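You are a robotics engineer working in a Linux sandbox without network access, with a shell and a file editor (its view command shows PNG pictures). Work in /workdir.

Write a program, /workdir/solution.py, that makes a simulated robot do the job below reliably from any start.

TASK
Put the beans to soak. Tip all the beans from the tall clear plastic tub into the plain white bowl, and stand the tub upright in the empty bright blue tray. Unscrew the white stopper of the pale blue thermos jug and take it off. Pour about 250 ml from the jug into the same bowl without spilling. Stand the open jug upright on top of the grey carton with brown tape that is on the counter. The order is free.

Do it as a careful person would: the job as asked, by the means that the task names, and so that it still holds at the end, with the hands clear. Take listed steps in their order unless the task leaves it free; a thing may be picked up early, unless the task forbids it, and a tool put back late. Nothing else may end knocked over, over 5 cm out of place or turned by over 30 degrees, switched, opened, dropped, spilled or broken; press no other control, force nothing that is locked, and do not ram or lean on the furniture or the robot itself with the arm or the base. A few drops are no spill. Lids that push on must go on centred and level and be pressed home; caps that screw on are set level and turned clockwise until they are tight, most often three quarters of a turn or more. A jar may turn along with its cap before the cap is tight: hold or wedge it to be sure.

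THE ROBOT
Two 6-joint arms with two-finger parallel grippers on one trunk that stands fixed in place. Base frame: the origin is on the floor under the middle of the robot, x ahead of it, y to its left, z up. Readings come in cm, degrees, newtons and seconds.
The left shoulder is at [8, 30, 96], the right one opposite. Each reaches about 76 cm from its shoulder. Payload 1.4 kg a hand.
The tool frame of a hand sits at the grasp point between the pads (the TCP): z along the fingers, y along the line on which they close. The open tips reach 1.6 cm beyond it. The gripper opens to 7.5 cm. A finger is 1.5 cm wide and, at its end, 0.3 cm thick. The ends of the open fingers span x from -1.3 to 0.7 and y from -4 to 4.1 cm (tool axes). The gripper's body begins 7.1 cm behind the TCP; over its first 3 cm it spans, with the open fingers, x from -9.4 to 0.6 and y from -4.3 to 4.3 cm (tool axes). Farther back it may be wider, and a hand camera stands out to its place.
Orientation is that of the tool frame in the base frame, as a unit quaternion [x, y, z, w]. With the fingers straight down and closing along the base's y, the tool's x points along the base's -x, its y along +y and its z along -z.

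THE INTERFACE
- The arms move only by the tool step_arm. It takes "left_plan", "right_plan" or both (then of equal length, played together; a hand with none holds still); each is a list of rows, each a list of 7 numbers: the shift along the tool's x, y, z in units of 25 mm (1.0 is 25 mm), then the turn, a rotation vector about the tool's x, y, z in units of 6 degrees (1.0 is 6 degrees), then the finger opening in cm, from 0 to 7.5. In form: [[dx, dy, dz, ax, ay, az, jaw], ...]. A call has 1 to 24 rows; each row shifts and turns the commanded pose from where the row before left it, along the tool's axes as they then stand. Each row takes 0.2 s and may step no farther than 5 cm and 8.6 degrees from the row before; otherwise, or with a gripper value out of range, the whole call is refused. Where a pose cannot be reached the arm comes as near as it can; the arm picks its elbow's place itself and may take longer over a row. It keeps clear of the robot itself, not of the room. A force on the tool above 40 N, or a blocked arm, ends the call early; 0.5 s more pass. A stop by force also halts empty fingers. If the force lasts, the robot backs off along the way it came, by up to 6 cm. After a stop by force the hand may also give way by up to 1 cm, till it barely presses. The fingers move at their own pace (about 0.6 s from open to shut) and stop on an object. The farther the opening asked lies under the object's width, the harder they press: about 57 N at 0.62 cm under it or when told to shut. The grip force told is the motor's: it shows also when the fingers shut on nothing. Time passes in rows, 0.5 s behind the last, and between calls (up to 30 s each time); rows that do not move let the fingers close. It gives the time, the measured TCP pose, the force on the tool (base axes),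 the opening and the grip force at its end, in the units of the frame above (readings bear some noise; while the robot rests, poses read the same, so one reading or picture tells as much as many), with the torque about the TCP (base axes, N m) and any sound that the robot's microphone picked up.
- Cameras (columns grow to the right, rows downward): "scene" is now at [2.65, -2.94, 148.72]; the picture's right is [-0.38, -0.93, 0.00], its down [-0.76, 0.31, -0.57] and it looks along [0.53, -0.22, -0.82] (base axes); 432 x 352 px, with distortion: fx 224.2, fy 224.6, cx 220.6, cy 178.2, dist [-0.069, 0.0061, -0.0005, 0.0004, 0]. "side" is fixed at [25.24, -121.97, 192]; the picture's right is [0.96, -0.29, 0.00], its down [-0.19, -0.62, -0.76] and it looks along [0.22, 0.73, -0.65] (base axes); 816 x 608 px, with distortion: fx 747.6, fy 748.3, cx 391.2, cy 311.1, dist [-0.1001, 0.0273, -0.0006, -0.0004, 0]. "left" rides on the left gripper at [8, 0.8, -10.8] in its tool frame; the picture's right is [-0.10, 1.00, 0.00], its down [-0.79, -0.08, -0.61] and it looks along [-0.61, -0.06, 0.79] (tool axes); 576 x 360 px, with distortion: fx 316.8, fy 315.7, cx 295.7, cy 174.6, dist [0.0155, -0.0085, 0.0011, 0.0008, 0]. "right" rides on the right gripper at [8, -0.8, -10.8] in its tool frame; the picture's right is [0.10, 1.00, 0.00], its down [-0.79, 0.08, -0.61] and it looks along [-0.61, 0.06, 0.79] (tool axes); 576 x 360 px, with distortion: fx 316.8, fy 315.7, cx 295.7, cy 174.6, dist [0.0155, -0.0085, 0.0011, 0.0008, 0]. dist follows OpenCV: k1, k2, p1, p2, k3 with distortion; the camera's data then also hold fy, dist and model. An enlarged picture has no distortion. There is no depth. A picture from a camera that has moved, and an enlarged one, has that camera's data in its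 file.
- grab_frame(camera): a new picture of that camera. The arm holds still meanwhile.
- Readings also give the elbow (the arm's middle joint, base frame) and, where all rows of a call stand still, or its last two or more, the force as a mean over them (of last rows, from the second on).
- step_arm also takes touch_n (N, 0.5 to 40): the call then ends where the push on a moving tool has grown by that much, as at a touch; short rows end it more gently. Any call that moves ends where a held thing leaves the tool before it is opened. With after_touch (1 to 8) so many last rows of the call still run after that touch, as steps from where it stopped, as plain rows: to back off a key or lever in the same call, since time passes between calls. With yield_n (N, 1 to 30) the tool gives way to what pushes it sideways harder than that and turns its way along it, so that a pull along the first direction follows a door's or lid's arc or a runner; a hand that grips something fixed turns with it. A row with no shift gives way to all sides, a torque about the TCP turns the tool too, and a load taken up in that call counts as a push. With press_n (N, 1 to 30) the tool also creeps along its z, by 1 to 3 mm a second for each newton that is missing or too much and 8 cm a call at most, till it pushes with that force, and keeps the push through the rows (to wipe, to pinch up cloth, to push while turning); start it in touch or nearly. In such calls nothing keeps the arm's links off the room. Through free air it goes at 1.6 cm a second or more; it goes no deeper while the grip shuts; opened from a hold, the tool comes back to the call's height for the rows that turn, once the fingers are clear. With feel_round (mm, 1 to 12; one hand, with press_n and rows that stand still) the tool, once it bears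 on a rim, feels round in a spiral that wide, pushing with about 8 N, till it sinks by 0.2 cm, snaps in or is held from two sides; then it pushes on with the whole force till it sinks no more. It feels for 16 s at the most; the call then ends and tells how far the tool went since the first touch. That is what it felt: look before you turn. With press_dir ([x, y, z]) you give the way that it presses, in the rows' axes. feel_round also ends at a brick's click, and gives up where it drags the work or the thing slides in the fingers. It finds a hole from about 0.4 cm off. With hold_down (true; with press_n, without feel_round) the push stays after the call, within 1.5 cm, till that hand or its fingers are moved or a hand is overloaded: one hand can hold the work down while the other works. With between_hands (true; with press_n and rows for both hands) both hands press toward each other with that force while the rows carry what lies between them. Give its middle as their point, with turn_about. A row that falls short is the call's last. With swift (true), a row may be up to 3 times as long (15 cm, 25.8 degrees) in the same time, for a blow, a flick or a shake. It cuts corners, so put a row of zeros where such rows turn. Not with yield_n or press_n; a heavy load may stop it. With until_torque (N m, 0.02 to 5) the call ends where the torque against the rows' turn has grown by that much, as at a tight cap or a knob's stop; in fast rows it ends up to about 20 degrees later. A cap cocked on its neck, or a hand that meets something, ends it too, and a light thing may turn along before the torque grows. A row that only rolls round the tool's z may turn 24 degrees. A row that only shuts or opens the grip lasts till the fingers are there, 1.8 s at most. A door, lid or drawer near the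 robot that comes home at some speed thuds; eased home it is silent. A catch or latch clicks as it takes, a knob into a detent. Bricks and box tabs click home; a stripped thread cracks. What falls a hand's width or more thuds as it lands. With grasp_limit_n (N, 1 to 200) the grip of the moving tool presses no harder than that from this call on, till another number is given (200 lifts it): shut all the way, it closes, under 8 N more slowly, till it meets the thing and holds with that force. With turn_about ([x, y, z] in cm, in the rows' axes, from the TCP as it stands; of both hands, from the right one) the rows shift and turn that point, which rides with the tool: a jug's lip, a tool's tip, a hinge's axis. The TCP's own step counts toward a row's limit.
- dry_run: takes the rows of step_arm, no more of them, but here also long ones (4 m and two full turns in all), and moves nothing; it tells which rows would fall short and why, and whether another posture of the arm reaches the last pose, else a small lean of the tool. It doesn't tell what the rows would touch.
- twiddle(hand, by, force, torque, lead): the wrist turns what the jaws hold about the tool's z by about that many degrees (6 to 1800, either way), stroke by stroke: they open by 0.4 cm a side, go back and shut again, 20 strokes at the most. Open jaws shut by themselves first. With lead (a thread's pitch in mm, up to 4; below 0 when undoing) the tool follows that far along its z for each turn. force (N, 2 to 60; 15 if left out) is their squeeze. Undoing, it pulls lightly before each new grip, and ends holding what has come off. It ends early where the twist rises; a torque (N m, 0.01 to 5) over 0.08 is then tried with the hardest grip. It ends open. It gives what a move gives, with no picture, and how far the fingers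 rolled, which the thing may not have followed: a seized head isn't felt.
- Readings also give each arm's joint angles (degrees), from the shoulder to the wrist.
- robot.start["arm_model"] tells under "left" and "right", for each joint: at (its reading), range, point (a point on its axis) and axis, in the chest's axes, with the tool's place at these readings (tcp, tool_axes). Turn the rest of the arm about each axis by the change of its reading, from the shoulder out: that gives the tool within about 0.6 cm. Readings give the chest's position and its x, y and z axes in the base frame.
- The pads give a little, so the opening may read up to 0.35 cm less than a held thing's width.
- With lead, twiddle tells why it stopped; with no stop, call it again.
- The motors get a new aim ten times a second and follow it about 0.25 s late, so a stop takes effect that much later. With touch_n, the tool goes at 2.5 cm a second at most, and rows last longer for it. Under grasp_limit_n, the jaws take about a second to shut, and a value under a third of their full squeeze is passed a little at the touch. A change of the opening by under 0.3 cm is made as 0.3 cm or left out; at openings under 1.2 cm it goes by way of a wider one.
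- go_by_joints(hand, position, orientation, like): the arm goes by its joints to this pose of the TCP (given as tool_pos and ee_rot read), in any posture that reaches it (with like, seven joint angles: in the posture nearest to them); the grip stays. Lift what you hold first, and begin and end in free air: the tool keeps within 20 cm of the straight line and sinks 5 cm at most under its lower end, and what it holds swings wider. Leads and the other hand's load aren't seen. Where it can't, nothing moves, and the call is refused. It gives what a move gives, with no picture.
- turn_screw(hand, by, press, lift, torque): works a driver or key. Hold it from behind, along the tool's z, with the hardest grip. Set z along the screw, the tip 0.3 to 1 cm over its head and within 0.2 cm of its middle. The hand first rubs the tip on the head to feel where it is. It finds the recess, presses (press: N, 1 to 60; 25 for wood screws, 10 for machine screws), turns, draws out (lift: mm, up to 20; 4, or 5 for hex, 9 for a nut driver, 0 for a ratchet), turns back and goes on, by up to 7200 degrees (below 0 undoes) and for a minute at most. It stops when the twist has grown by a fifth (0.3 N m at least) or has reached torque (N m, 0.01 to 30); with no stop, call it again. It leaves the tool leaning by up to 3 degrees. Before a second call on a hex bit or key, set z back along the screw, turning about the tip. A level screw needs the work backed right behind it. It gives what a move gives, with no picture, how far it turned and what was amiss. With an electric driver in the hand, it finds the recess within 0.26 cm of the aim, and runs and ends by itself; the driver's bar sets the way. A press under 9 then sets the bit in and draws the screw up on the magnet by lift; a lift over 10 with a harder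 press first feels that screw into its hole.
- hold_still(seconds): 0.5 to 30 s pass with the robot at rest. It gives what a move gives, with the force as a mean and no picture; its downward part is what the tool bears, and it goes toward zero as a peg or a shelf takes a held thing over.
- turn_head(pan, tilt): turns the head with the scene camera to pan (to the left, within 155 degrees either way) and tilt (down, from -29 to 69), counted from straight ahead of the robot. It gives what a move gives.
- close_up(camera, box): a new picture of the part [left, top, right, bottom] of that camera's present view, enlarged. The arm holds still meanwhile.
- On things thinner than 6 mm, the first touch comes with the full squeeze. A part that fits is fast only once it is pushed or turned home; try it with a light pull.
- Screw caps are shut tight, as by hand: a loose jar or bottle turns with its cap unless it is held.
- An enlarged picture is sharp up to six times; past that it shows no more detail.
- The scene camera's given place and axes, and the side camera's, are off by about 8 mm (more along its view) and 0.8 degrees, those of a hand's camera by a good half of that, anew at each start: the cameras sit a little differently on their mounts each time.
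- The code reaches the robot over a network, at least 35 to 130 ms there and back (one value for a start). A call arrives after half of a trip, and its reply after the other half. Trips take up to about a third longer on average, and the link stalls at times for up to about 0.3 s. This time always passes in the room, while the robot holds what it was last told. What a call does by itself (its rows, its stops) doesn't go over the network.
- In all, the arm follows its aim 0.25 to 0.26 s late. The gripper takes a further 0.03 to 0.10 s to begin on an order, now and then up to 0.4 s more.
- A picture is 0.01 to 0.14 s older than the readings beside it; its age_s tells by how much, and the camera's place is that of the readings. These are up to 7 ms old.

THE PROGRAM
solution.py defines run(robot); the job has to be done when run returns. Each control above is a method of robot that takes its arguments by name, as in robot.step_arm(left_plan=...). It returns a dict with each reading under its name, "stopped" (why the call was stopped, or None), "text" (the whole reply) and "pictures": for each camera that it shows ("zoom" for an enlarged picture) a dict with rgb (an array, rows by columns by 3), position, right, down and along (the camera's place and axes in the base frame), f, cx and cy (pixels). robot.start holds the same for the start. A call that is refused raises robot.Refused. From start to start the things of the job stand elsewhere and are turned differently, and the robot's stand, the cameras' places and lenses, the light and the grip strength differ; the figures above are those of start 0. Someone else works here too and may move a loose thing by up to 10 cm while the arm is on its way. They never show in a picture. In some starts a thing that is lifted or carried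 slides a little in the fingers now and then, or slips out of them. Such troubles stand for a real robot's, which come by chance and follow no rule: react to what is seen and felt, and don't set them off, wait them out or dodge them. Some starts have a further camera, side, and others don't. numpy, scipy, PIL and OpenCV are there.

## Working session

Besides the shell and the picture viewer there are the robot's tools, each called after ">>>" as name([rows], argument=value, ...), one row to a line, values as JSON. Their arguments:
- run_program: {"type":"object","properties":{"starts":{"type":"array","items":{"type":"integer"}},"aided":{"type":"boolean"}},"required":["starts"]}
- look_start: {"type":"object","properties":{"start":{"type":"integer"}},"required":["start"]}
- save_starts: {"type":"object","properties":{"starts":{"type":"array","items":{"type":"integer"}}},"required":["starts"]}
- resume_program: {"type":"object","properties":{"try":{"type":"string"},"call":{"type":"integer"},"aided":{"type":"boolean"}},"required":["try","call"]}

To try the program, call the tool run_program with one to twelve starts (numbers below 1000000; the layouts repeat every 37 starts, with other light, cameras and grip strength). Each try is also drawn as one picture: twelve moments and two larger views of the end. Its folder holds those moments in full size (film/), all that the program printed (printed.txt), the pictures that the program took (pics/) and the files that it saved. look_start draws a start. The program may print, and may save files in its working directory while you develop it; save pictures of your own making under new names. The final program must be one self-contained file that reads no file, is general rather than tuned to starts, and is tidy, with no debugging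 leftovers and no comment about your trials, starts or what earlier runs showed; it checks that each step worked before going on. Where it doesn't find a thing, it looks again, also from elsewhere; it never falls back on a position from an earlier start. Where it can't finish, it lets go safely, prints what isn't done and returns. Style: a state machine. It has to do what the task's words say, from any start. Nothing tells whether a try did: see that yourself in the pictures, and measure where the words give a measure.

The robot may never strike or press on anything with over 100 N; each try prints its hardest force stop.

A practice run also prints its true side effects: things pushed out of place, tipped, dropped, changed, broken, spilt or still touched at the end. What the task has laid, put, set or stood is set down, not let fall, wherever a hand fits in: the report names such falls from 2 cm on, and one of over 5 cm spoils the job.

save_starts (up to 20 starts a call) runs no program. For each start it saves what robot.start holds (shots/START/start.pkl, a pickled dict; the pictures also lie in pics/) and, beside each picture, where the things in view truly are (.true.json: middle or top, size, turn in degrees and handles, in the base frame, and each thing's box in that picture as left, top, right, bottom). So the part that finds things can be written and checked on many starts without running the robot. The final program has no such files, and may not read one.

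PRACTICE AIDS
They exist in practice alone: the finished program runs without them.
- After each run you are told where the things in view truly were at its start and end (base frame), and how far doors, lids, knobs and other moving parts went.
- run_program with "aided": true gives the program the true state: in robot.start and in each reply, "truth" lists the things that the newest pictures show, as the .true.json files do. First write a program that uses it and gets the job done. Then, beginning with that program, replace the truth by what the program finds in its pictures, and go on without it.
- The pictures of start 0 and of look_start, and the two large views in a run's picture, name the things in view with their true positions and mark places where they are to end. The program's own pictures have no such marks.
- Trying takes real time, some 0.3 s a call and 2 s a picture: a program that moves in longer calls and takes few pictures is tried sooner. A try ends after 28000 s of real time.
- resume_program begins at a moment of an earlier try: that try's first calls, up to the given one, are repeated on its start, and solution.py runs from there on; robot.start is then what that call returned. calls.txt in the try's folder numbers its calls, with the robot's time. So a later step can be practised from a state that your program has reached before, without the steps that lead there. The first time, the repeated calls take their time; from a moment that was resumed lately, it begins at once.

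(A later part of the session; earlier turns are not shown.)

```bash
cd /workdir && cat src/40_linkage.py src/50_plans.py
```

```text
# ---------------------------------------------------------------- the arm's build, and planning with it

UPPER_ARM, FOREARM, FOREARM_BEND, WRIST, HAND, CRANK = 26.4, 25.22, 13.76, 7.42, 16.6, 4.45
JOINT_LOW = np.array([-148.0, -88.0, FOREARM_BEND + 6.0, -88.0, 2.0, -118.0])
JOINT_HIGH = np.array([173.0, 118.0, 175.0, 88.0, 178.0, 118.0])
STIFFNESS = np.array([80.0, 80.0, 80.0, 12.0, 12.0, 12.0])     # N m per radian
LINK_RADIUS = 3.5


def shortfall(value, wanted):
    return np.maximum(1.0 - value / wanted, 0.0) ** 2


class Linkage:
    """Kinematics of one arm, and the cost of moving it through given poses."""

    def __init__(self, hand):
        self.hand = hand
        self.side = 1.0 if hand == "left" else -1.0
        self.root = np.array([6.0, 30.0 * self.side, 96.0])

    def solve(self, tool):
        """Joint angles for tool poses. The elbow stays bent, as a straight arm reads huge forces."""
        x, z = tool[..., :3, 0], tool[..., :3, 2]
        hub = origin(tool) - HAND * z - CRANK * x - self.root
        yaw = bearing(hub)
        out, across = heading(yaw), heading(yaw + 90.0)
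        pitch = (np.arctan2(dot(z, out), z[..., 2]) + np.pi / 2) % (2 * np.pi) - np.pi / 2
        far, high = dot(hub, out) - 2.0 - WRIST * np.sin(pitch), hub[..., 2] - WRIST * np.cos(pitch)
        fold = np.clip((far ** 2 + high ** 2 - UPPER_ARM ** 2 - FOREARM ** 2) / (2 * UPPER_ARM * FOREARM), -1, 0.97)
        bend = np.arccos(fold)
        lean = np.arctan2(far, high) - np.arctan2(FOREARM * np.sin(bend), UPPER_ARM + FOREARM * fold)
        level = np.cross(across, scaled(np.sin(pitch), out) + scaled(np.cos(pitch), Z))
        roll = np.degrees(np.arctan2(dot(np.cross(level, x), z), dot(level, x)))
        swing = np.degrees(np.arcsin(np.clip(dot(z, across), -1, 1)))
        shoulder, elbow = np.degrees(lean), np.degrees(bend) + FOREARM_BEND
        return np.stack([-self.side * yaw, shoulder, elbow, wrap(np.degrees(pitch) - shoulder - elbow),
                         90.0 + self.side * swing, -self.side * roll], -1)

    def place(self, q):
        """The tool's pose at these joint angles, with a point on each joint's axis and the axis itself."""
        q = np.moveaxis(q, -1, 0)
        plane = spin(Z, -self.side * q[0])
        out, across = plane[..., :3, 0], plane[..., :3, 1]

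        def along(deg):
            return scaled(np.sin(np.radians(deg)), out) + scaled(np.cos(np.radians(deg)), Z)

        shoulder = self.root + 2.0 * out
        elbow = shoulder + UPPER_ARM * along(q[1])
        wrist = elbow + FOREARM * along(q[1] + q[2] - FOREARM_BEND)
        hub = wrist + WRIST * along(q[1] + q[2] + q[3])
        link = shift(hub) @ plane @ spin(Y, q[1] + q[2] + q[3])
        tool = link @ spin(X, -self.side * (q[4] - 90.0)) @ spin(Z, -self.side * q[5]) @ shift((CRANK, 0.0, HAND))
        points = np.stack(np.broadcast_arrays(self.root, shoulder, elbow, wrist, hub, hub), -2)
        axes = np.stack(np.broadcast_arrays(-self.side * Z, across, across, across, -self.side * link[..., :3, 0],
                                            -self.side * tool[..., :3, 2]), -2)
        return tool, points, axes

    def sag(self, q, load):
        """How far the soft joints give under each newton of the load's weight."""
        tool, points, axes = self.place(q)
        centre = carried(tool @ load.pose, np.array([load.centre]))
        return np.degrees(dot(axes, np.cross((centre - points) / 100.0, Z)) / STIFFNESS)

    def links(self, q):
        """Middles of the balls that enclose the arm from the elbow to the gripper's body."""
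        tool, points, axes = self.place(q)
        elbow, wrist, hub = points[..., 2, :], points[..., 3, :], points[..., 4, :]
        motor = hub + 6.0 * self.side * axes[..., 4, :]
        forearm = [elbow + t * (wrist - elbow) for t in np.linspace(0.0, 1.0, 5)]
        return np.stack(forearm + [hub, motor, hub + 4.0 * tool[..., :3, 2]], -2)

    def as_solids(self, tool, jaw):
        balls = [(p, LINK_RADIUS) for p in self.links(self.solve(tool))]
        balls += [(p, 1.0) for p in carried(tool, hand_points(jaw))]
        return [solid(p, p[2] - r, p[2] + r, r) for p, r in balls]

    def clearance(self, tools, solids, jaw, load=NO_LOAD):
        """The least gap of arm, hand and load from the solids, at each pose."""
        points = np.vstack([hand_points(jaw), carried(load.pose, load.points)])
        hand = gap(carried(tools, points), solids + TRUNK + ARM_BASES).min(-1)
        return np.minimum(hand, gap(self.links(self.solve(tools)), solids + TRUNK).min(-1) - LINK_RADIUS)

    def strain(self, tools, load=NO_LOAD):
        """A cost for each pose: zero in comfort, 1 at a joint's limit, infinite beyond."""
        q = self.solve(tools)
        sag = self.sag(q, load) * load.weight if load.weight else np.zeros(6)
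        slack = np.minimum(np.minimum(q, q + sag) - JOINT_LOW, JOINT_HIGH - np.maximum(q, q + sag)).min(-1)
        spare_reach = (UPPER_ARM + FOREARM) * (1.0 - np.cos(np.radians(q[..., 2] - FOREARM_BEND) / 2))
        strain = np.maximum(shortfall(slack, 18.0), shortfall(spare_reach, 3.0))
        return np.where((slack > 0) & (spare_reach > 0.4), strain, np.inf)

    def cost(self, paths, solids, jaw, load=NO_LOAD, margin=3.0, least=0.5):
        """A cost for each path (a row of tool poses): its worst strain and its narrowest gap."""
        cost = self.strain(paths, load).max(-1)
        fit = np.isfinite(cost)
        if fit.any():
            room = self.clearance(paths[fit], solids, jaw, load).min(-1)
            cost[fit] += np.where(room > least, 2.0 * shortfall(room, margin), np.inf)
        return cost

    def sweep(self, a, b, n):
        """Poses from a to b that swing round the arm's root."""
        turns = [bearing(origin(pose) - self.root) for pose in (a, b)]
        flat = [spin(Z, -turn) @ shift(-self.root) @ pose for turn, pose in zip(turns, (a, b))]
        t = fractions(n)
        return shift(self.root) @ spin(Z, scaled(turns[0], 1 - t) + scaled(turns[1], t)) @ blend(*flat, t)

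    def route(self, a, b, solids, jaw, load=NO_LOAD, risk=np.inf):
        """A way from a to b: up and in as far as needed, across, and out and down.

        The risk is the cost of passing a joint's limit or of coming too near a thing.
        """
        def detours(pose):
            rise, draw = grid([0.0, 3.0, 7.0, 12.0, 18.0, 26.0], [0.0, 8.0, 18.0])
            return shift(scaled(rise, Z) - scaled(draw, heading(bearing(origin(pose) - self.root)))) @ pose

        def toll(legs, least):
            strain = np.minimum(self.strain(legs, load), risk)
            room = self.clearance(legs, solids, jaw, load)
            way = length(np.diff(origin(legs), axis=-2)).sum(-1)
            narrow = 6.0 * shortfall(room, 5.0).mean(-1) + 4.0 * shortfall(room.min(-1), 4.0)
            narrow += np.where(room.min(-1) > least, 0.0, 3.0 * risk)
            return strain.max(-1) + 0.5 * strain.mean(-1) + way / 40.0 + narrow

        least = np.minimum(self.clearance(np.stack([a, b]), solids, jaw, load) - 0.4, 1.5)
        first, last = detours(a), detours(b)
        leave, arrive = toll(self.sweep(a, first, 5), least[0]), toll(self.sweep(b, last, 5), least[1])
        i, j = grid(np.flatnonzero(np.isfinite(leave)), np.flatnonzero(np.isfinite(arrive)))
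        costs = leave[i] + arrive[j] + toll(self.sweep(first[i], last[j], 14), least.min()) if len(i) else []
        best = cheapest(costs, f"no clear way for the {self.hand} arm")
        stops = [a, first[i[best]], last[j[best]], b]
        return np.concatenate([self.sweep(p, q, steps_between(p, q, 2.0, 4.0)) for p, q in zip(stops, stops[1:])])


def cheapest(costs, complaint):
    if not np.isfinite(costs).any():
        raise Setback(complaint)
    return int(np.argmin(costs))


# ---------------------------------------------------------------- plans for the single steps

KNOB_GRIP = KNOB_TOP - 0.8
BAR, HANDLE_PITCH = (-HANDLE_REACH, 0.0, 9.6), 12.0     # where and how the fingers take the jug's handle
HANDLE_JAW, WIDE_JAW = 4.0, 7.5
STAND_OFF = (9.0, 2.5)                                  # back and up from a grasp
FULL_SQUEEZE, HEAVY = 200.0, 4.0
JUG_WEIGHT, JUG_CENTRE = 13.0, (0.0, 0.0, 8.0)
TUB_WEIGHT, TUB_LIP = 1.5, (TUB_PROFILE[-1][0], 0.0, TUB_PROFILE[-1][1])
JUG_TILTS = np.arange(60.0, 111.0, 5.0)
TUB_TILTS = np.arange(35.0, 136.0, 10.0)
TUB_RETURN = shift(3.0 * Z)                             # the tub turns back higher up, as it may have slid


def stations(grasp, *steps):
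    """The grasp and the poses that are drawn back and up from it by each of the steps."""
    return backed(grasp[..., None, :, :], *np.transpose([(0.0, 0.0), *steps]))


def reaching(grasp):
    return stations(grasp, (4.5, 0.0), STAND_OFF)


def knob_grasp(foot, yaw, pitch):
    return aim(foot + KNOB_GRIP * Z, yaw, pitch) @ shift(0.3 * Z)


def handle_grasp(holder, jug):
    """The fingers take the upright bar of the handle from the side, with the jug towards the other arm."""
    return jug @ aim(BAR, 90.0 * holder.side, HANDLE_PITCH) @ shift(1.3 * Z)


def jug_load(jug, tool, weight=JUG_WEIGHT):
    return Load("jug", inverse(tool) @ jug, JUG_POINTS, weight, JUG_CENTRE)


def longest_run(fit):
    """Length and end of the longest run of True along the last axis."""
    runs = np.zeros(fit.shape, int)
    for k in range(fit.shape[-1]):
        runs[..., k] = (runs[..., k - 1] + 1) * fit[..., k]
    return runs.max(-1), runs.argmax(-1)


def hold_cost(holder, turner, at, yaw, solids):
    """How ill the jug stands there for one hand to hold and lift it, and for the other to unscrew it."""
    jug = shift(at) @ spin(Z, yaw)
    grasp = handle_grasp(holder, jug)
    cost = holder.cost(reaching(grasp), solids, HANDLE_JAW, margin=3.0, least=1.0)
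    lifted = shift(scaled([1.0, 12.0], Z)) @ grasp[:, None]
    cost += holder.strain(lifted, jug_load(jug[0], grasp[0])).max(-1)
    turns = bearing(at - turner.root)[:, None] + np.arange(-60.0, 61.0, 5.0)
    fit = turner.strain(knob_grasp(at[:, None], turns, 10.0)) < 0.5
    fit &= wrap(holder.side * (turns - yaw[:, None]) - 120.0) > 0
    stroke = 5.0 * (longest_run(fit)[0] - 1)
    return cost + np.where(stroke >= 50.0, 6.0 * shortfall(stroke, 90.0), np.inf)


def plan_jug_move(holder, turner, jug, solids, bare):
    """A way to carry the jug by its knob towards a good stand: the grasp and the jug's poses."""
    x, y, swing = grid(np.arange(COUNTER_EDGE + 10.0, 60.0, 2.0), jug.at[1] + np.arange(-36.0, 37.0, 2.0),
                       np.arange(-110.0, -59.0, 12.5))
    at = vector(x, y, COUNTER)
    yaw = bearing(at - holder.root) + holder.side * swing
    room = gap(carried(shift(at) @ spin(Z, yaw), JUG_POINTS), solids).min(-1)
    keep = (room > 2.5) & bare(at, 5.5)
    at, yaw = at[keep], yaw[keep]
    cost = hold_cost(holder, turner, at, yaw, solids) + shortfall(room[keep], 6.0) + length(at - jug.at) / 60.0
    turn = wrap(yaw - jug.yaw)
    at, turn, cost = np.vstack([at, at]), np.append(turn, turn - 360.0 * np.sign(turn)), np.tile(cost, 2)
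    moves = np.maximum(np.ceil(abs(turn) / 110.0), 1.0)
    cost += 0.6 * moves + abs(turn) / 400.0
    t = np.linspace(0.0, 1.0, 11)
    hung = replace(NO_LOAD, weight=JUG_WEIGHT)
    yaws, pitches = grid(bearing(jug.at - holder.root) + np.arange(-90.0, 91.0, 7.5), [20.0, 30.0])
    grasps = knob_grasp(jug.at, yaws, pitches)
    taking = holder.cost(reaching(grasps), solids + solids_of("jug", jug)[3:], WIDE_JAW)
    ways, totals = [], []
    for k in np.argsort(cost)[:min(500, np.isfinite(cost).sum())]:
        for lead in (1.0, 2.0):
            feet = jug.at + scaled(np.minimum(lead * t, 1.0), at[k] - jug.at)
            path = shift(feet) @ spin(Z, jug.yaw + turn[k] / moves[k] * t ** lead)
            rest = shift(feet[-1]) @ spin(Z, jug.yaw + turn[k] * np.linspace(1.0 / moves[k], 1.0, 11))
            room = gap(carried(np.concatenate([path, rest]), JUG_POINTS), solids).min(-1)
            if room.min() < min(2.5, room[0] - 0.3):
                continue
            tools = shift(2.0 * Z) @ path @ (inverse(jug.pose) @ grasps)[:, None]
            costs = taking + holder.cost(tools, solids, WIDE_JAW, hung) + holder.strain(backed(tools[:, -1], 5.0, 2.0))
            ways.append((grasps[np.argmin(costs)], path))
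            totals.append(cost[k] + costs.min())
            if costs.min() < 1.5:
                return ways[-1]
    return ways[cheapest(totals, "found no way to turn the jug's handle towards a hand")]


def plan_strokes(turner, foot, solids):
    """The pitch and the first and last yaw of the strokes on the knob."""
    pitches = np.array([20.0, 15.0, 10.0])
    yaws = bearing(foot - turner.root) + np.arange(-70.0, 71.0, 4.0)
    tools = knob_grasp(foot, yaws, pitches[:, None])
    paths = stations(tools, (3.0, 1.5), (0.0, 3.0))
    count, end = longest_run(turner.cost(paths, solids, WIDE_JAW, margin=4.0) < 0.5)
    best = int(np.argmax(np.minimum(count, 21)))
    if count[best] < 9:
        raise Setback("there is no room to turn the stopper")
    spare = max(count[best] - 23, 0) // 2
    return pitches[best], yaws[end[best] - count[best] + 1 + spare], yaws[end[best] - spare]


def plan_stopper_place(turner, load, solids, bare):
    """The tool pose that stands the stopper on a bare part of the counter, away from the work."""
    x, y, swing = grid(np.arange(COUNTER_EDGE + 7.0, 48.0, 4.0), turner.root[1] + np.arange(-40.0, 41.0, 4.0),
                       [-30.0, 0.0, 30.0])
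    at = vector(x, y, COUNTER)
    room = gap(at + Z, solids)
    keep = (room > 6.0) & bare(at, 5.0)
    at, room = at[keep], room[keep]
    tools = aim(at, bearing(at - turner.root) + swing[keep], 33.0)
    lowest = carried(tools @ load.pose, load.points)[..., 2].min(-1)
    tools = shift(scaled(COUNTER - lowest, Z)) @ tools
    paths = stations(tools, (0.0, 8.0), (4.0, 4.0))
    costs = turner.cost(paths, solids, WIDE_JAW, load, margin=5.0) + 2.0 * shortfall(room, 22.0)
    return tools[cheapest(costs + abs(at[:, 1] - turner.root[1]) / 200.0, "found no place for the stopper")]


def pouring(arm, load, lip, spot, yaw, tilts, rolls, solids, jaw, margin):
    """Paths that tilt the held vessel towards each yaw with its lip over the spot, as low as is safe."""
    vessel = shift(spot[:, None]) @ spin(Z, yaw[:, None]) @ spin(Y, tilts) @ shift(np.negative(lip)) @ spin(Z, rolls)
    tools = load.tool_at(vessel)
    hopeful = np.isfinite(arm.strain(tools[:, tools.shape[1] // 2]))
    for _ in range(5):
        tools[hopeful, :, 2, 3] += np.maximum(margin - arm.clearance(tools[hopeful], solids, jaw, load), 0.0)
    return tools


def pour_options(holder, load, bowl, solids, eye):
    """Tool poses for the jug at each of JUG_TILTS, with costs; the head camera has to see into the bowl."""
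    yaws = holder.side * np.arange(-180.0, -19.0, 5.0)
    spots = bowl.at + (BOWL_HEIGHT + 4.0) * Z - 2.5 * heading(yaws)
    tools = pouring(holder, load, JUG_LIP, spots, yaws, JUG_TILTS, 0.0, solids + FURNITURE, 2.0, 3.0)
    hidden = shortfall(abs(wrap(yaws + 180.0 - bearing(eye - bowl.at))), 100.0)
    fall = carried(tools @ load.pose, np.array([JUG_LIP]))[:, JUG_TILTS >= 70.0, 0, 2].mean(-1) - spots[:, 2]
    short = np.isinf(holder.strain(tools, load)).sum(-1)
    return tools, holder.cost(tools[:, JUG_TILTS <= 95.0], solids, 2.0, load) + 6.0 * hidden + fall / 5.0 + short


def carton_options(holder, load, carton, solids):
    """Tool poses that stand the jug on the carton, with costs that favour its middle."""
    u, v, swing = grid(np.arange(-6.0, 6.1, 1.5), [-1.0, 0.0, 1.0], np.arange(-130.0, -29.0, 10.0))
    at = carried(carton.pose, vector(u, v, CARTON_SIZE[2]))
    tools = load.tool_at(shift(at) @ spin(Z, bearing(at - holder.root) + holder.side * swing))
    return tools, (holder.strain(stations(tools, (0.0, 4.0)), load).max(-1)
                   + holder.cost(stations(tools, *BY_HANDLE.way_out), solids + FURNITURE, HANDLE_JAW, margin=2.5)
                   + (u / 7.0) ** 2 + (v / 1.5) ** 2)


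def swinging_up(tool, jug):
    """Poses of a hand that does not turn, and of the jug in it, that swing the jug upright on its lowest edge."""
    edge = placed(jug, JUG_PROFILE[0][0] * heading(bearing(-jug[2, :3])))
    swings = about(edge, spin(heading(bearing(jug[:3, 2]) + 90.0), -tilt_of(jug) * np.linspace(0.0, 1.0, 7)))
    return shift(placed(swings, origin(tool)) - origin(tool)) @ tool, swings @ jug


def plan_righting(holder, load, near, solids, bare):
    """The pose of a level hand that sets the jug's lowest edge on the counter, with room to swing it upright."""
    hand = aim(np.zeros(3), 0.0, HANDLE_PITCH + 3.0)
    tools, jugs = swinging_up(hand, hand @ load.pose)
    x, y, swing = grid(np.arange(COUNTER_EDGE + 12.0, 68.0, 3.0), near[1] + np.arange(-36.0, 37.0, 3.0),
                       np.arange(-90.0, 91.0, 15.0))
    at = vector(x, y, COUNTER)
    keep = (gap(at + Z, solids) > 9.0) & bare(at, 5.5)
    at, yaw = at[keep], bearing(at[keep] - holder.root) + swing[keep]
    stands = (shift(at) @ spin(Z, yaw) @ shift(-origin(jugs[-1])))[:, None]
    tools, jugs = stands @ tools, stands @ jugs
    paths = np.concatenate([tools, stations(tools[:, -1], *BY_HANDLE.way_out)], 1)
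    costs = holder.strain(stations(tools[:, 0], (0.0, 5.0)), load).max(-1) + length(at - near) / 40.0
    costs += holder.cost(paths, solids, HANDLE_JAW, margin=4.0) + 3.0 * shortfall(at[:, 0] - COUNTER_EDGE, 22.0)
    costs += np.minimum(holder.cost(reaching(handle_grasp(holder, jugs[:, -1])), solids, HANDLE_JAW), 20.0)
    room = gap(carried(jugs[:, ::3], JUG_POINTS), solids).min((-2, -1))
    costs += np.where(room > 1.0, 6.0 * shortfall(room, 6.0), np.inf)
    return tools[cheapest(costs, "found no place for the jug"), 0]


def tub_grasp(foot, yaw, pitch):
    """The fingers take the tub from the side, as low as the camera under them allows."""
    camera = -carried(aim(np.zeros(3), 0.0, pitch), hand_points(WIDE_JAW))[..., 2].min(-1)
    return backed(aim(foot + scaled(np.maximum(camera + 1.2, 4.5), Z), yaw, pitch), 0.3)


def tub_load(tub, tool, weight=TUB_WEIGHT):
    return Load("tub", inverse(tool) @ tub, TUB_POINTS, weight, (0.0, 0.0, 3.0))


def down_the_tub(tool):
    """The hand moved down a standing tub to where it is narrower than the open fingers."""
    spare = np.maximum(carried(tool, hand_points(WIDE_JAW))[..., 2].min(-1) - COUNTER - 0.8, 0.0)
    return shift(scaled(-np.clip(origin(tool)[..., 2] - COUNTER - 7.0, 0.0, spare), Z)) @ tool


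def tipping_options(arm, load, bowl, solids):
    """Paths that tip the tub over the bowl, with their costs. It may roll on the way, or stop short at a pinch."""
    swing, roll, twirl, short = grid(np.arange(-130.0, 131.0, 10.0), np.arange(-105.0, 106.0, 15.0),
                                     [-40.0, 0.0, 40.0], [0.0, 10.0, 18.0])
    yaws = bearing(bowl.at - arm.root) + swing - roll
    spots = bowl.at + (BOWL_HEIGHT + 1.5) * Z - 1.5 * heading(yaws)
    tilts = TUB_TILTS - scaled(short, np.linspace(0.0, 1.0, len(TUB_TILTS)))
    rolls = roll[:, None] + scaled(twirl, np.linspace(-0.5, 0.5, len(TUB_TILTS)))
    margins = np.interp(TUB_TILTS, (55.0, 95.0), (5.0, 2.7))
    tools = pouring(arm, load, TUB_LIP, spots, yaws, tilts, rolls, solids + FURNITURE, WIDE_JAW, margins)
    fall = carried(tools @ load.pose, load.points)[..., 2].min(-1)[:, TUB_TILTS >= 90.0].mean(-1) - spots[:, 2]
    costs = arm.cost(np.concatenate([tools, TUB_RETURN @ tools], 1), solids + FURNITURE, WIDE_JAW, load, margin=1.5)
    return tools, costs + fall / 4.0 + (abs(roll) + abs(twirl)) / 200.0 + (short / 10.0) ** 2


def showing_options(arm, load, eye, solids):
    """Tool poses at which the head camera looks straight into the tub, with their costs."""
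    x, y, z, yaw = grid([32.0, 40.0, 48.0], arm.side * np.array([0.0, 10.0, 20.0]), COUNTER + np.array([18.0, 26.0]),
                        arm.side * np.arange(-90.0, 1.0, 10.0))
    at = vector(x, y, z)
    way = scaled(1.0 / length(eye - at), eye - at)
    tools = load.tool_at(shift(at) @ spin(Z, bearing(way)) @ spin(Y, np.degrees(np.arccos(way[:, 2])))
                         @ spin(Z, yaw - bearing(way)))
    aside = length(np.cross(arm.links(arm.solve(tools)) - at[:, None], way[:, None])).min(-1)
    return tools, arm.cost(tools[:, None], solids + FURNITURE, WIDE_JAW, load, 6.0) + 6.0 * shortfall(aside, 14.0)


def tray_options(arm, load, tray, solids):
    """Paths from over the rim down to the tray's floor, with costs that count the way out.

    Two things add reach: leaning the tub back, as long as the camera stays off the counter, and letting its foot
    slide down the tray's sloping wall.
    """
    u, v, swing, lean = grid(np.linspace(-7.2, 7.2, 13), np.linspace(-9.6, 9.6, 17), [-15.0, 0.0, 15.0],
                             [0.0, 3.0, 6.0, 9.0, 12.0])
    half = np.divide(TRAY_FLOOR[:2], 2) - TUB_PROFILE[0][0]
    wall = np.minimum(half[0] - abs(u), half[1] - abs(v))
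    at = carried(tray.pose, vector(u, v, TRAY_FLOOR[2]))
    ways = bearing(at - arm.root) + swing
    leans = lean[:, None] + np.array([16.0, 6.0, 0.0])
    feet = at[:, None] + scaled(np.array([9.5, 4.0, 0.0]) + leans / 18.0, Z)
    feet += scaled(scaled(np.maximum(0.5 - wall, 0.0), np.array([1.0, 0.5, 0.0])), heading(ways[:, None]))
    paths = load.tool_at(shift(feet) @ spin(Z, ways[:, None]) @ spin(Y, -leans))
    raised = np.maximum(COUNTER + 0.6 - carried(paths, hand_points(WIDE_JAW))[..., 2].min(-1), 0.0)
    paths[..., 2, 3] += raised
    whole = np.concatenate([paths, stations(down_the_tub(paths[:, -1]), *BY_SIDES.way_out)], 1)
    costs = arm.cost(whole, solids_of("tray", tray), WIDE_JAW, margin=2.0, least=-0.3)
    fit = np.isfinite(costs)
    costs[fit] += 8.0 * shortfall(arm.clearance(whole[fit], solids, WIDE_JAW).min(-1), 5.5)
    return paths, costs + 2.0 * shortfall(wall, 3.5) + (lean / 8.0) ** 2 + (raised[:, -1] / 0.6) ** 2


def plan_tub_grasp(arms, tub, uses, solids):
    """The arm and the grasp that are best for taking the tub and for all its uses (option functions)."""
    options, totals = [], []
    for arm in arms:
        for pitch in (23.0, 27.0, 32.0):
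            grasps = tub_grasp(tub.at, bearing(tub.at - arm.root) + np.arange(-90.0, 91.0, 7.5), pitch)
            paths = stations(grasps, (4.5, 0.0), STAND_OFF, (0.0, 6.0))
            costs = arm.cost(paths, solids, WIDE_JAW, margin=4.0, least=1.0)
            load = tub_load(shift(tub.at), tub_grasp(tub.at, 0.0, pitch))
            total = costs.min() + (32.0 - pitch) / 15.0
            for use in uses:
                total += use(arm, load)[1].min() if np.isfinite(total) else 0.0
            options.append((arm, grasps[np.argmin(costs)]))
            totals.append(total)
    return options[cheapest(totals, "found no grasp on the tub")]
```

```bash
cd /workdir && cat src/60_arm.py src/70_view.py
```

```text
# ---------------------------------------------------------------- driving an arm

class Arm(Linkage):
    """Drives one arm, with poses as the head camera sees them.

    The bias is what the arm reads beyond that. Its joints are soft, so the command leads the goal by the
    load's sag and by a trim. Under the jug that lead is so long that step_arm takes the arm for blocked and
    lets it sink, so heavy loads go by short joint moves.
    """

    def __init__(self, robot, hand):
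        super().__init__(hand)
        self.robot = robot
        self.bias = np.zeros(3)
        self.read(robot.start)
        self.command = self.goal = self.pose
        self.trim = np.zeros(6)
        self.jaw = WIDE_JAW
        self.hold = None                # the part that the fingers are round
        self.load = NO_LOAD
        self.source = None              # the pose that the load was taken from
        self.home = aim((15.0, 62.0 * self.side, 112.0), 72.0 * self.side, 30.0)

    def read(self, reply):
        self.pose = shift(reply[f"{self.hand}_tool_pos"] - self.bias)
        self.pose[:3, :3] = Rotation.from_quat(reply[f"{self.hand}_ee_rot"]).as_matrix()
        self.opening, self.squeeze = reply[f"{self.hand}_opening"], reply[f"{self.hand}_finger_force"]
        if reply.get("stopped"):
            self.command = self.goal = self.pose
            raise Setback(f"the {self.hand} arm was {reply['stopped']}")

    def feel(self):
        self.read(self.robot.hold_still(seconds=0.5))

    @property
    def laden(self):
        """Whether the load is still between the fingers."""
        return bool(self.load.name) and self.opening > self.hold.openings[0]

    @property
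    def askew(self):
        """Whether the jug has swung too far in the grip on its handle to be of use."""
        swung = length(rotvec(handle_grasp(self, np.eye(4)) @ self.load.pose))
        return self.laden and self.hold is BY_HANDLE and swung > 25.0

    @property
    def held(self):
        """The pose of what the hand holds."""
        return self.pose @ self.load.pose

    @property
    def parked(self):
        return length(origin(self.goal) - origin(self.home)) < 1.0

    def correct(self, offset):
        """Take note that the hand is truly that far from where it was thought to be."""
        self.bias, self.root = self.bias - offset, self.root + offset
        self.pose, self.goal, self.command = shift(offset) @ np.stack([self.pose, self.goal, self.command])

    def lead(self, goals, share):
        """The joint angles to command for the goals, bearing that share of the load's weight."""
        q = self.solve(goals)
        return np.clip(q + self.load.weight * share * self.sag(q, self.load) + self.trim, JOINT_LOW, JOINT_HIGH)

    def hop(self, goal, share=1.0):
        """A short move by the joints. It also sets the command anew, which rows can only shift."""
        q = self.lead(goal, share)
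        command = self.place(q)[0]
        reply = self.robot.go_by_joints(hand=self.hand, position=(origin(command) + self.bias).tolist(),
                                        orientation=Rotation.from_matrix(command[:3, :3]).as_quat().tolist(),
                                        like=np.insert(q, 2, 0.0).tolist())
        self.command, self.goal = command, goal
        self.read(reply)

    def play(self, commands, **options):
        """One call of step_arm, with a row for each of the commanded poses."""
        steps = inverse(np.stack([self.command, *commands[:-1]])) @ np.stack(commands)
        rows = np.column_stack([origin(steps) / 2.5, rotvec(steps) / 6.0, np.full(len(steps), self.jaw)])
        self.command = commands[-1]
        self.read(self.robot.step_arm(**{f"{self.hand}_plan": rows.round(6).tolist()}, **options))

    def follow(self, goals):
        """Go through the goals, one a row or one a hop."""
        if self.load.weight > HEAVY:
            for goal in goals:
                opening = self.opening
                self.hop(goal)
                if abs(self.opening - opening) > 0.5:
                    raise Setback(f"the {self.load.name} slips in the fingers")
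            return
        commands = [self.command]
        for target in self.place(self.lead(np.asarray(goals), 1.0))[0]:
            commands.extend(blend(commands[-1], target, fractions(steps_between(commands[-1], target, 4.8, 8.4))))
        self.goal = goals[-1]
        for first in range(1, len(commands), 24):
            self.play(commands[first:first + 24])
            if steps_between(self.pose, self.command, 8.0, 18.0) > 1:
                self.relax()
                raise Setback(f"the {self.hand} arm does not follow its command")

    def glide(self, goal, cm=1.5, deg=4.0):
        self.follow(blend(self.goal, goal, fractions(steps_between(self.goal, goal, cm, deg))))

    def unfold(self):
        """Leave the start for home by a way that rises before it turns, as the things are not known yet."""
        at = origin(self.pose)
        top = aim((at[0], at[1], 119.0), bearing(at - self.root), 35.0)
        raised = shift(max(COUNTER + 8.5 - at[2], 0.1) * Z) @ self.pose
        self.follow(np.concatenate([blend(self.pose, raised, fractions(3)), blend(raised, top, fractions(12)),
                                    self.sweep(top, shift(7.0 * Z) @ self.home, 14), [self.home]]))

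    def travel(self, goal, solids, risk=np.inf):
        path = self.route(self.goal, goal, solids + FURNITURE, self.jaw, self.load, risk)
        self.follow(path if 0.0 < self.load.weight <= HEAVY else path[::-2][::-1])

    def settle(self, within=0.3, tries=3):
        """Trim the command until the tool rests at its goal."""
        for attempt in range(tries):
            miss = inverse(self.pose) @ self.goal
            if length(origin(miss)) < within and length(rotvec(miss)) < 5.0 * within:
                return
            if length(origin(miss)) < 3.0 or attempt:
                self.trim = np.clip(self.trim + 0.8 * (self.solve(self.goal) - self.solve(self.pose)), -2.5, 2.5)
            self.hop(self.goal)

    def relax(self, times=1):
        """Stop pushing against what the hand holds or touches."""
        self.trim = np.zeros(6)
        for _ in range(times):
            self.hop(self.pose)

    def set_jaw(self, jaw, squeeze=None):
        self.jaw = jaw
        self.play([self.command] * 3, grasp_limit_n=squeeze or self.hold.squeeze)

    def release(self):
        """Open the fingers. An order to widen them very little may be left out; a hard squeeze makes it longer."""
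        for _ in range(4):
            self.set_jaw(self.hold.jaw)
            if self.squeeze < 5.0:
                return
            self.set_jaw(0.0, FULL_SQUEEZE)
        raise Setback(f"the {self.hand} hand does not let go")

    def check_grip(self):
        if self.askew or not self.hold.openings[0] < self.opening < self.hold.openings[1]:
            raise Setback(f"the {self.hand} hand has no good grip")

    def lift(self, load, rise):
        """Take up a load and raise it."""
        self.load, self.source = load, self.pose @ load.pose
        for pose, share in zip(blend(self.goal, shift(rise * Z) @ self.goal, fractions(5)), fractions(5)):
            self.hop(pose, share)

    def weigh(self):
        """Find a heavy load's weight from how far the arm stays under its goal."""
        load = self.load
        give = np.radians(self.sag(self.solve(self.goal), load)) ** 2 @ STIFFNESS * 100.0
        for _ in range(5):
            wanted, reached = placed(np.stack([self.goal, self.pose]) @ load.pose, load.centre)[:, 2]
            if abs(wanted - reached) < 0.6:
                break
            load.weight = float(np.clip(load.weight + 0.8 * (wanted - reached) / give, 5.0, 15.0))
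            self.hop(self.goal)

    def land(self, goal):
        """Lower the load on to what is under the goal, and take the hand's push and pull off it."""
        self.glide(shift(1.5 * Z) @ goal, 2.0)
        self.settle(0.5, 2)
        if self.load.weight > HEAVY:
            for share in 1.0 - fractions(10):
                self.hop(shift(1.5 * share * Z) @ goal, share)
        else:
            for depth in (0.5, 1.3, 2.1, 2.9, 3.7):
                self.glide(shift(-depth * Z) @ goal, 0.4)
                if origin(self.pose)[2] - origin(self.goal)[2] > 1.2:
                    break
        self.load = replace(self.load, weight=0.0)
        self.relax(2)


# ---------------------------------------------------------------- pictures, and fitting outlines to them

class View:
    """A picture with its camera."""

    def __init__(self, picture, mount=np.eye(4)):
        self.rgb = np.asarray(picture["rgb"], np.float32)
        self.pose = shift(picture["position"])
        self.pose[:3, :3] = np.transpose([picture[name] for name in ("right", "down", "along")])
        self.pose = self.pose @ mount
        self.eye = origin(self.pose)
        self.focal = np.array([picture["f"], picture.get("fy", picture["f"])])
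        self.centre = np.array([picture["cx"], picture["cy"]])
        self.bend = picture.get("dist", (0.0, 0.0))[:2]
        self.size = np.array(self.rgb.shape[1::-1])
        self.fields = {}

    def pixels(self, points):
        local = (points - self.eye) @ self.pose[:3, :3]
        flat = local[..., :2] / np.maximum(local[..., 2:], 0.1)
        square = np.minimum(dot(flat, flat), 3.0)
        return self.centre + self.focal * scaled(1.0 + square * (self.bend[0] + square * self.bend[1]), flat)

    def shows(self, points, margin=0.0):
        pixels = self.pixels(points)
        return ((pixels >= margin) & (pixels <= self.size - 1 - margin)).all(-1)

    def read(self, image, pixels):
        """The image's values at the pixels; zero outside it."""
        rows = pixels.reshape(-1, pixels.shape[-2], 2).astype(np.float32)
        values = [cv2.remap(image, rows[k:k + 30000], None, cv2.INTER_LINEAR) for k in range(0, len(rows), 30000)]
        return np.concatenate(values).reshape(pixels.shape[:-1] + image.shape[2:])

    def brightness(self, points):
        return self.read(self.rgb, self.pixels(points)).mean((-2, -1))

    def edges(self, blur):
        """Thin edges as vectors at twice the angle of their normals, blurred; about 1 long on a clear edge."""
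        if not self.fields:
            tone = cv2.GaussianBlur(np.log(self.rgb + 25.0), (0, 0), 1.0)
            down, right = np.gradient(tone, axis=(0, 1))
            field = ((right + 1j * down) ** 2).sum(-1)
            power, normal = abs(field).astype(np.float32), np.exp(0.5j * np.angle(field))
            here = np.dstack(np.meshgrid(*map(np.arange, self.size)))
            step = np.dstack([normal.real, normal.imag])
            crest = power >= np.maximum(self.read(power, here + step), self.read(power, here - step))
            field *= crest / (power + 0.02 ** 2)
            self.fields[0.0] = np.dstack([field.real, field.imag]).astype(np.float32)
        if blur not in self.fields:
            self.fields[blur] = cv2.GaussianBlur(self.fields[0.0], (0, 0), blur) * 2.5 * blur
        return self.fields[blur]

    def eye_of(self, pose):
        """Where the camera is in the frame of a thing at that pose."""
        return carried(inverse(pose), self.eye[None])[0]

    def match(self, poses, outline, blur, unseen=0.0):
        """For each pose, the share of the outline that lies on edges. What is out of the picture counts as unseen."""
        starts, ends = (self.pixels(carried(poses, outline[:, k])) for k in (0, 1))
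        middles, (right, down) = (starts + ends) / 2, np.moveaxis(ends - starts, -1, 0)
        field = self.read(self.edges(blur), middles)
        agreement = (field[..., 0] * (down ** 2 - right ** 2) - 2.0 * field[..., 1] * right * down)
        agreement = np.clip(agreement / (right ** 2 + down ** 2 + 1e-9), -0.2, 1.0)
        return np.where(((middles >= 0) & (middles <= self.size - 1)).all(-1), agreement, unseen).mean(-1)

    def fit(self, model, pose, spread, pivot=(0.0, 0.0, 0.0), doubt=0.01, unseen=0.0):
        """The pose near the given one at which the model's outline matches best, and that match.

        The spread says how far to search: three shifts, then three turns about the pivot, in the model's axes.
        The doubt is how much better a pose has to match that lies a whole spread away.
        """
        def posed(steps):
            return pose @ shift(steps[..., :3]) @ about(pivot, twist(steps[..., 3:]))

        spread, dice = np.asarray(spread, float), np.random.default_rng(0)
        reach = self.focal[0] * spread[:3].max() / length(carried(pose, np.array([pivot]))[0] - self.eye)
        trials = dice.uniform(-1.0, 1.0, (4000, 6)) * [1.0, 1.0, 1.0, 0.5, 0.5, 0.5]
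        best = np.zeros((1, 6))
        for blur in np.geomspace(max(reach / 9.0, 1.5), 1.2, 6).round(1).repeat(2):
            outline = model(self.eye_of(posed(best[0] * spread)))
            scores = self.match(posed(trials * spread), outline, blur, unseen) - dot(doubt, trials ** 2)
            best = trials[np.argsort(-scores)[:40]]
            parents = best[dice.integers(40, size=(3, 600))]
            trials = parents[0] + 0.6 * (parents[1] - parents[2]) + dice.normal(size=(600, 6)) * blur / reach / 2.0
            trials = np.vstack([best, np.clip(trials, -1.2, 1.2)])
        pose = posed(best[0] * spread)
        return pose, float(self.match(pose[None], outline, 1.5, unseen)[0])


# Outlines are short strokes (n x 2 ends x 3) in a thing's own frame, as seen from an eye in that frame.

def strokes(corners, spacing):
    """Strokes of about that length along a line through the corners."""
    corners = np.asarray(corners, float)
    way = np.append(0.0, np.cumsum(length(np.diff(corners, axis=0))))
    marks = np.linspace(0.0, way[-1], max(round(way[-1] / spacing), 1) + 1)
    points = np.transpose([np.interp(marks, way, axis) for axis in corners.T])
    return np.stack([points[:-1], points[1:]], 1)


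def hoop(radius, height, spacing):
    return strokes(ring(radius, height, 48)[np.arange(-1, 48)], spacing)


def flanks(profile, eye, spacing):
    """Where the sight lines graze a round thing."""
    found = [np.zeros((0, 2, 3))]
    for (r0, h0), (r1, h1) in zip(profile, profile[1:]):
        cosine = (r0 + (r1 - r0) / (h1 - h0) * (eye[2] - h0)) / length(eye[:2])
        for side in (-1.0, 1.0) if abs(cosine) < 1.0 else ():
            out = heading(bearing(eye) + side * math.degrees(math.acos(cosine)))
            found.append(strokes([r0 * out + h0 * Z, r1 * out + h1 * Z], spacing))
    return np.concatenate(found)


def tube(corners, radius, eye, spacing):
    core = strokes(corners, spacing)
    across = np.cross(core[:, 1] - core[:, 0], core[:, 0] - eye)
    across = scaled(radius / length(across), across)[:, None]
    return np.concatenate([core + across, core - across])


def unhidden(outline, profile, eye):
    """The strokes that the round thing with this profile does not hide."""
    middles = outline.mean(1)
    rays = scaled(1.0 / length(eye - middles), eye - middles)
    probes = middles[:, None] + scaled(np.geomspace(0.5, 22.0, 24), rays[:, None])
    radii, heights = np.transpose(profile)
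    return outline[(length(probes[..., :2]) > np.interp(probes[..., 2], heights, radii, 0.0, 0.0) - 0.12).all(-1)]
```

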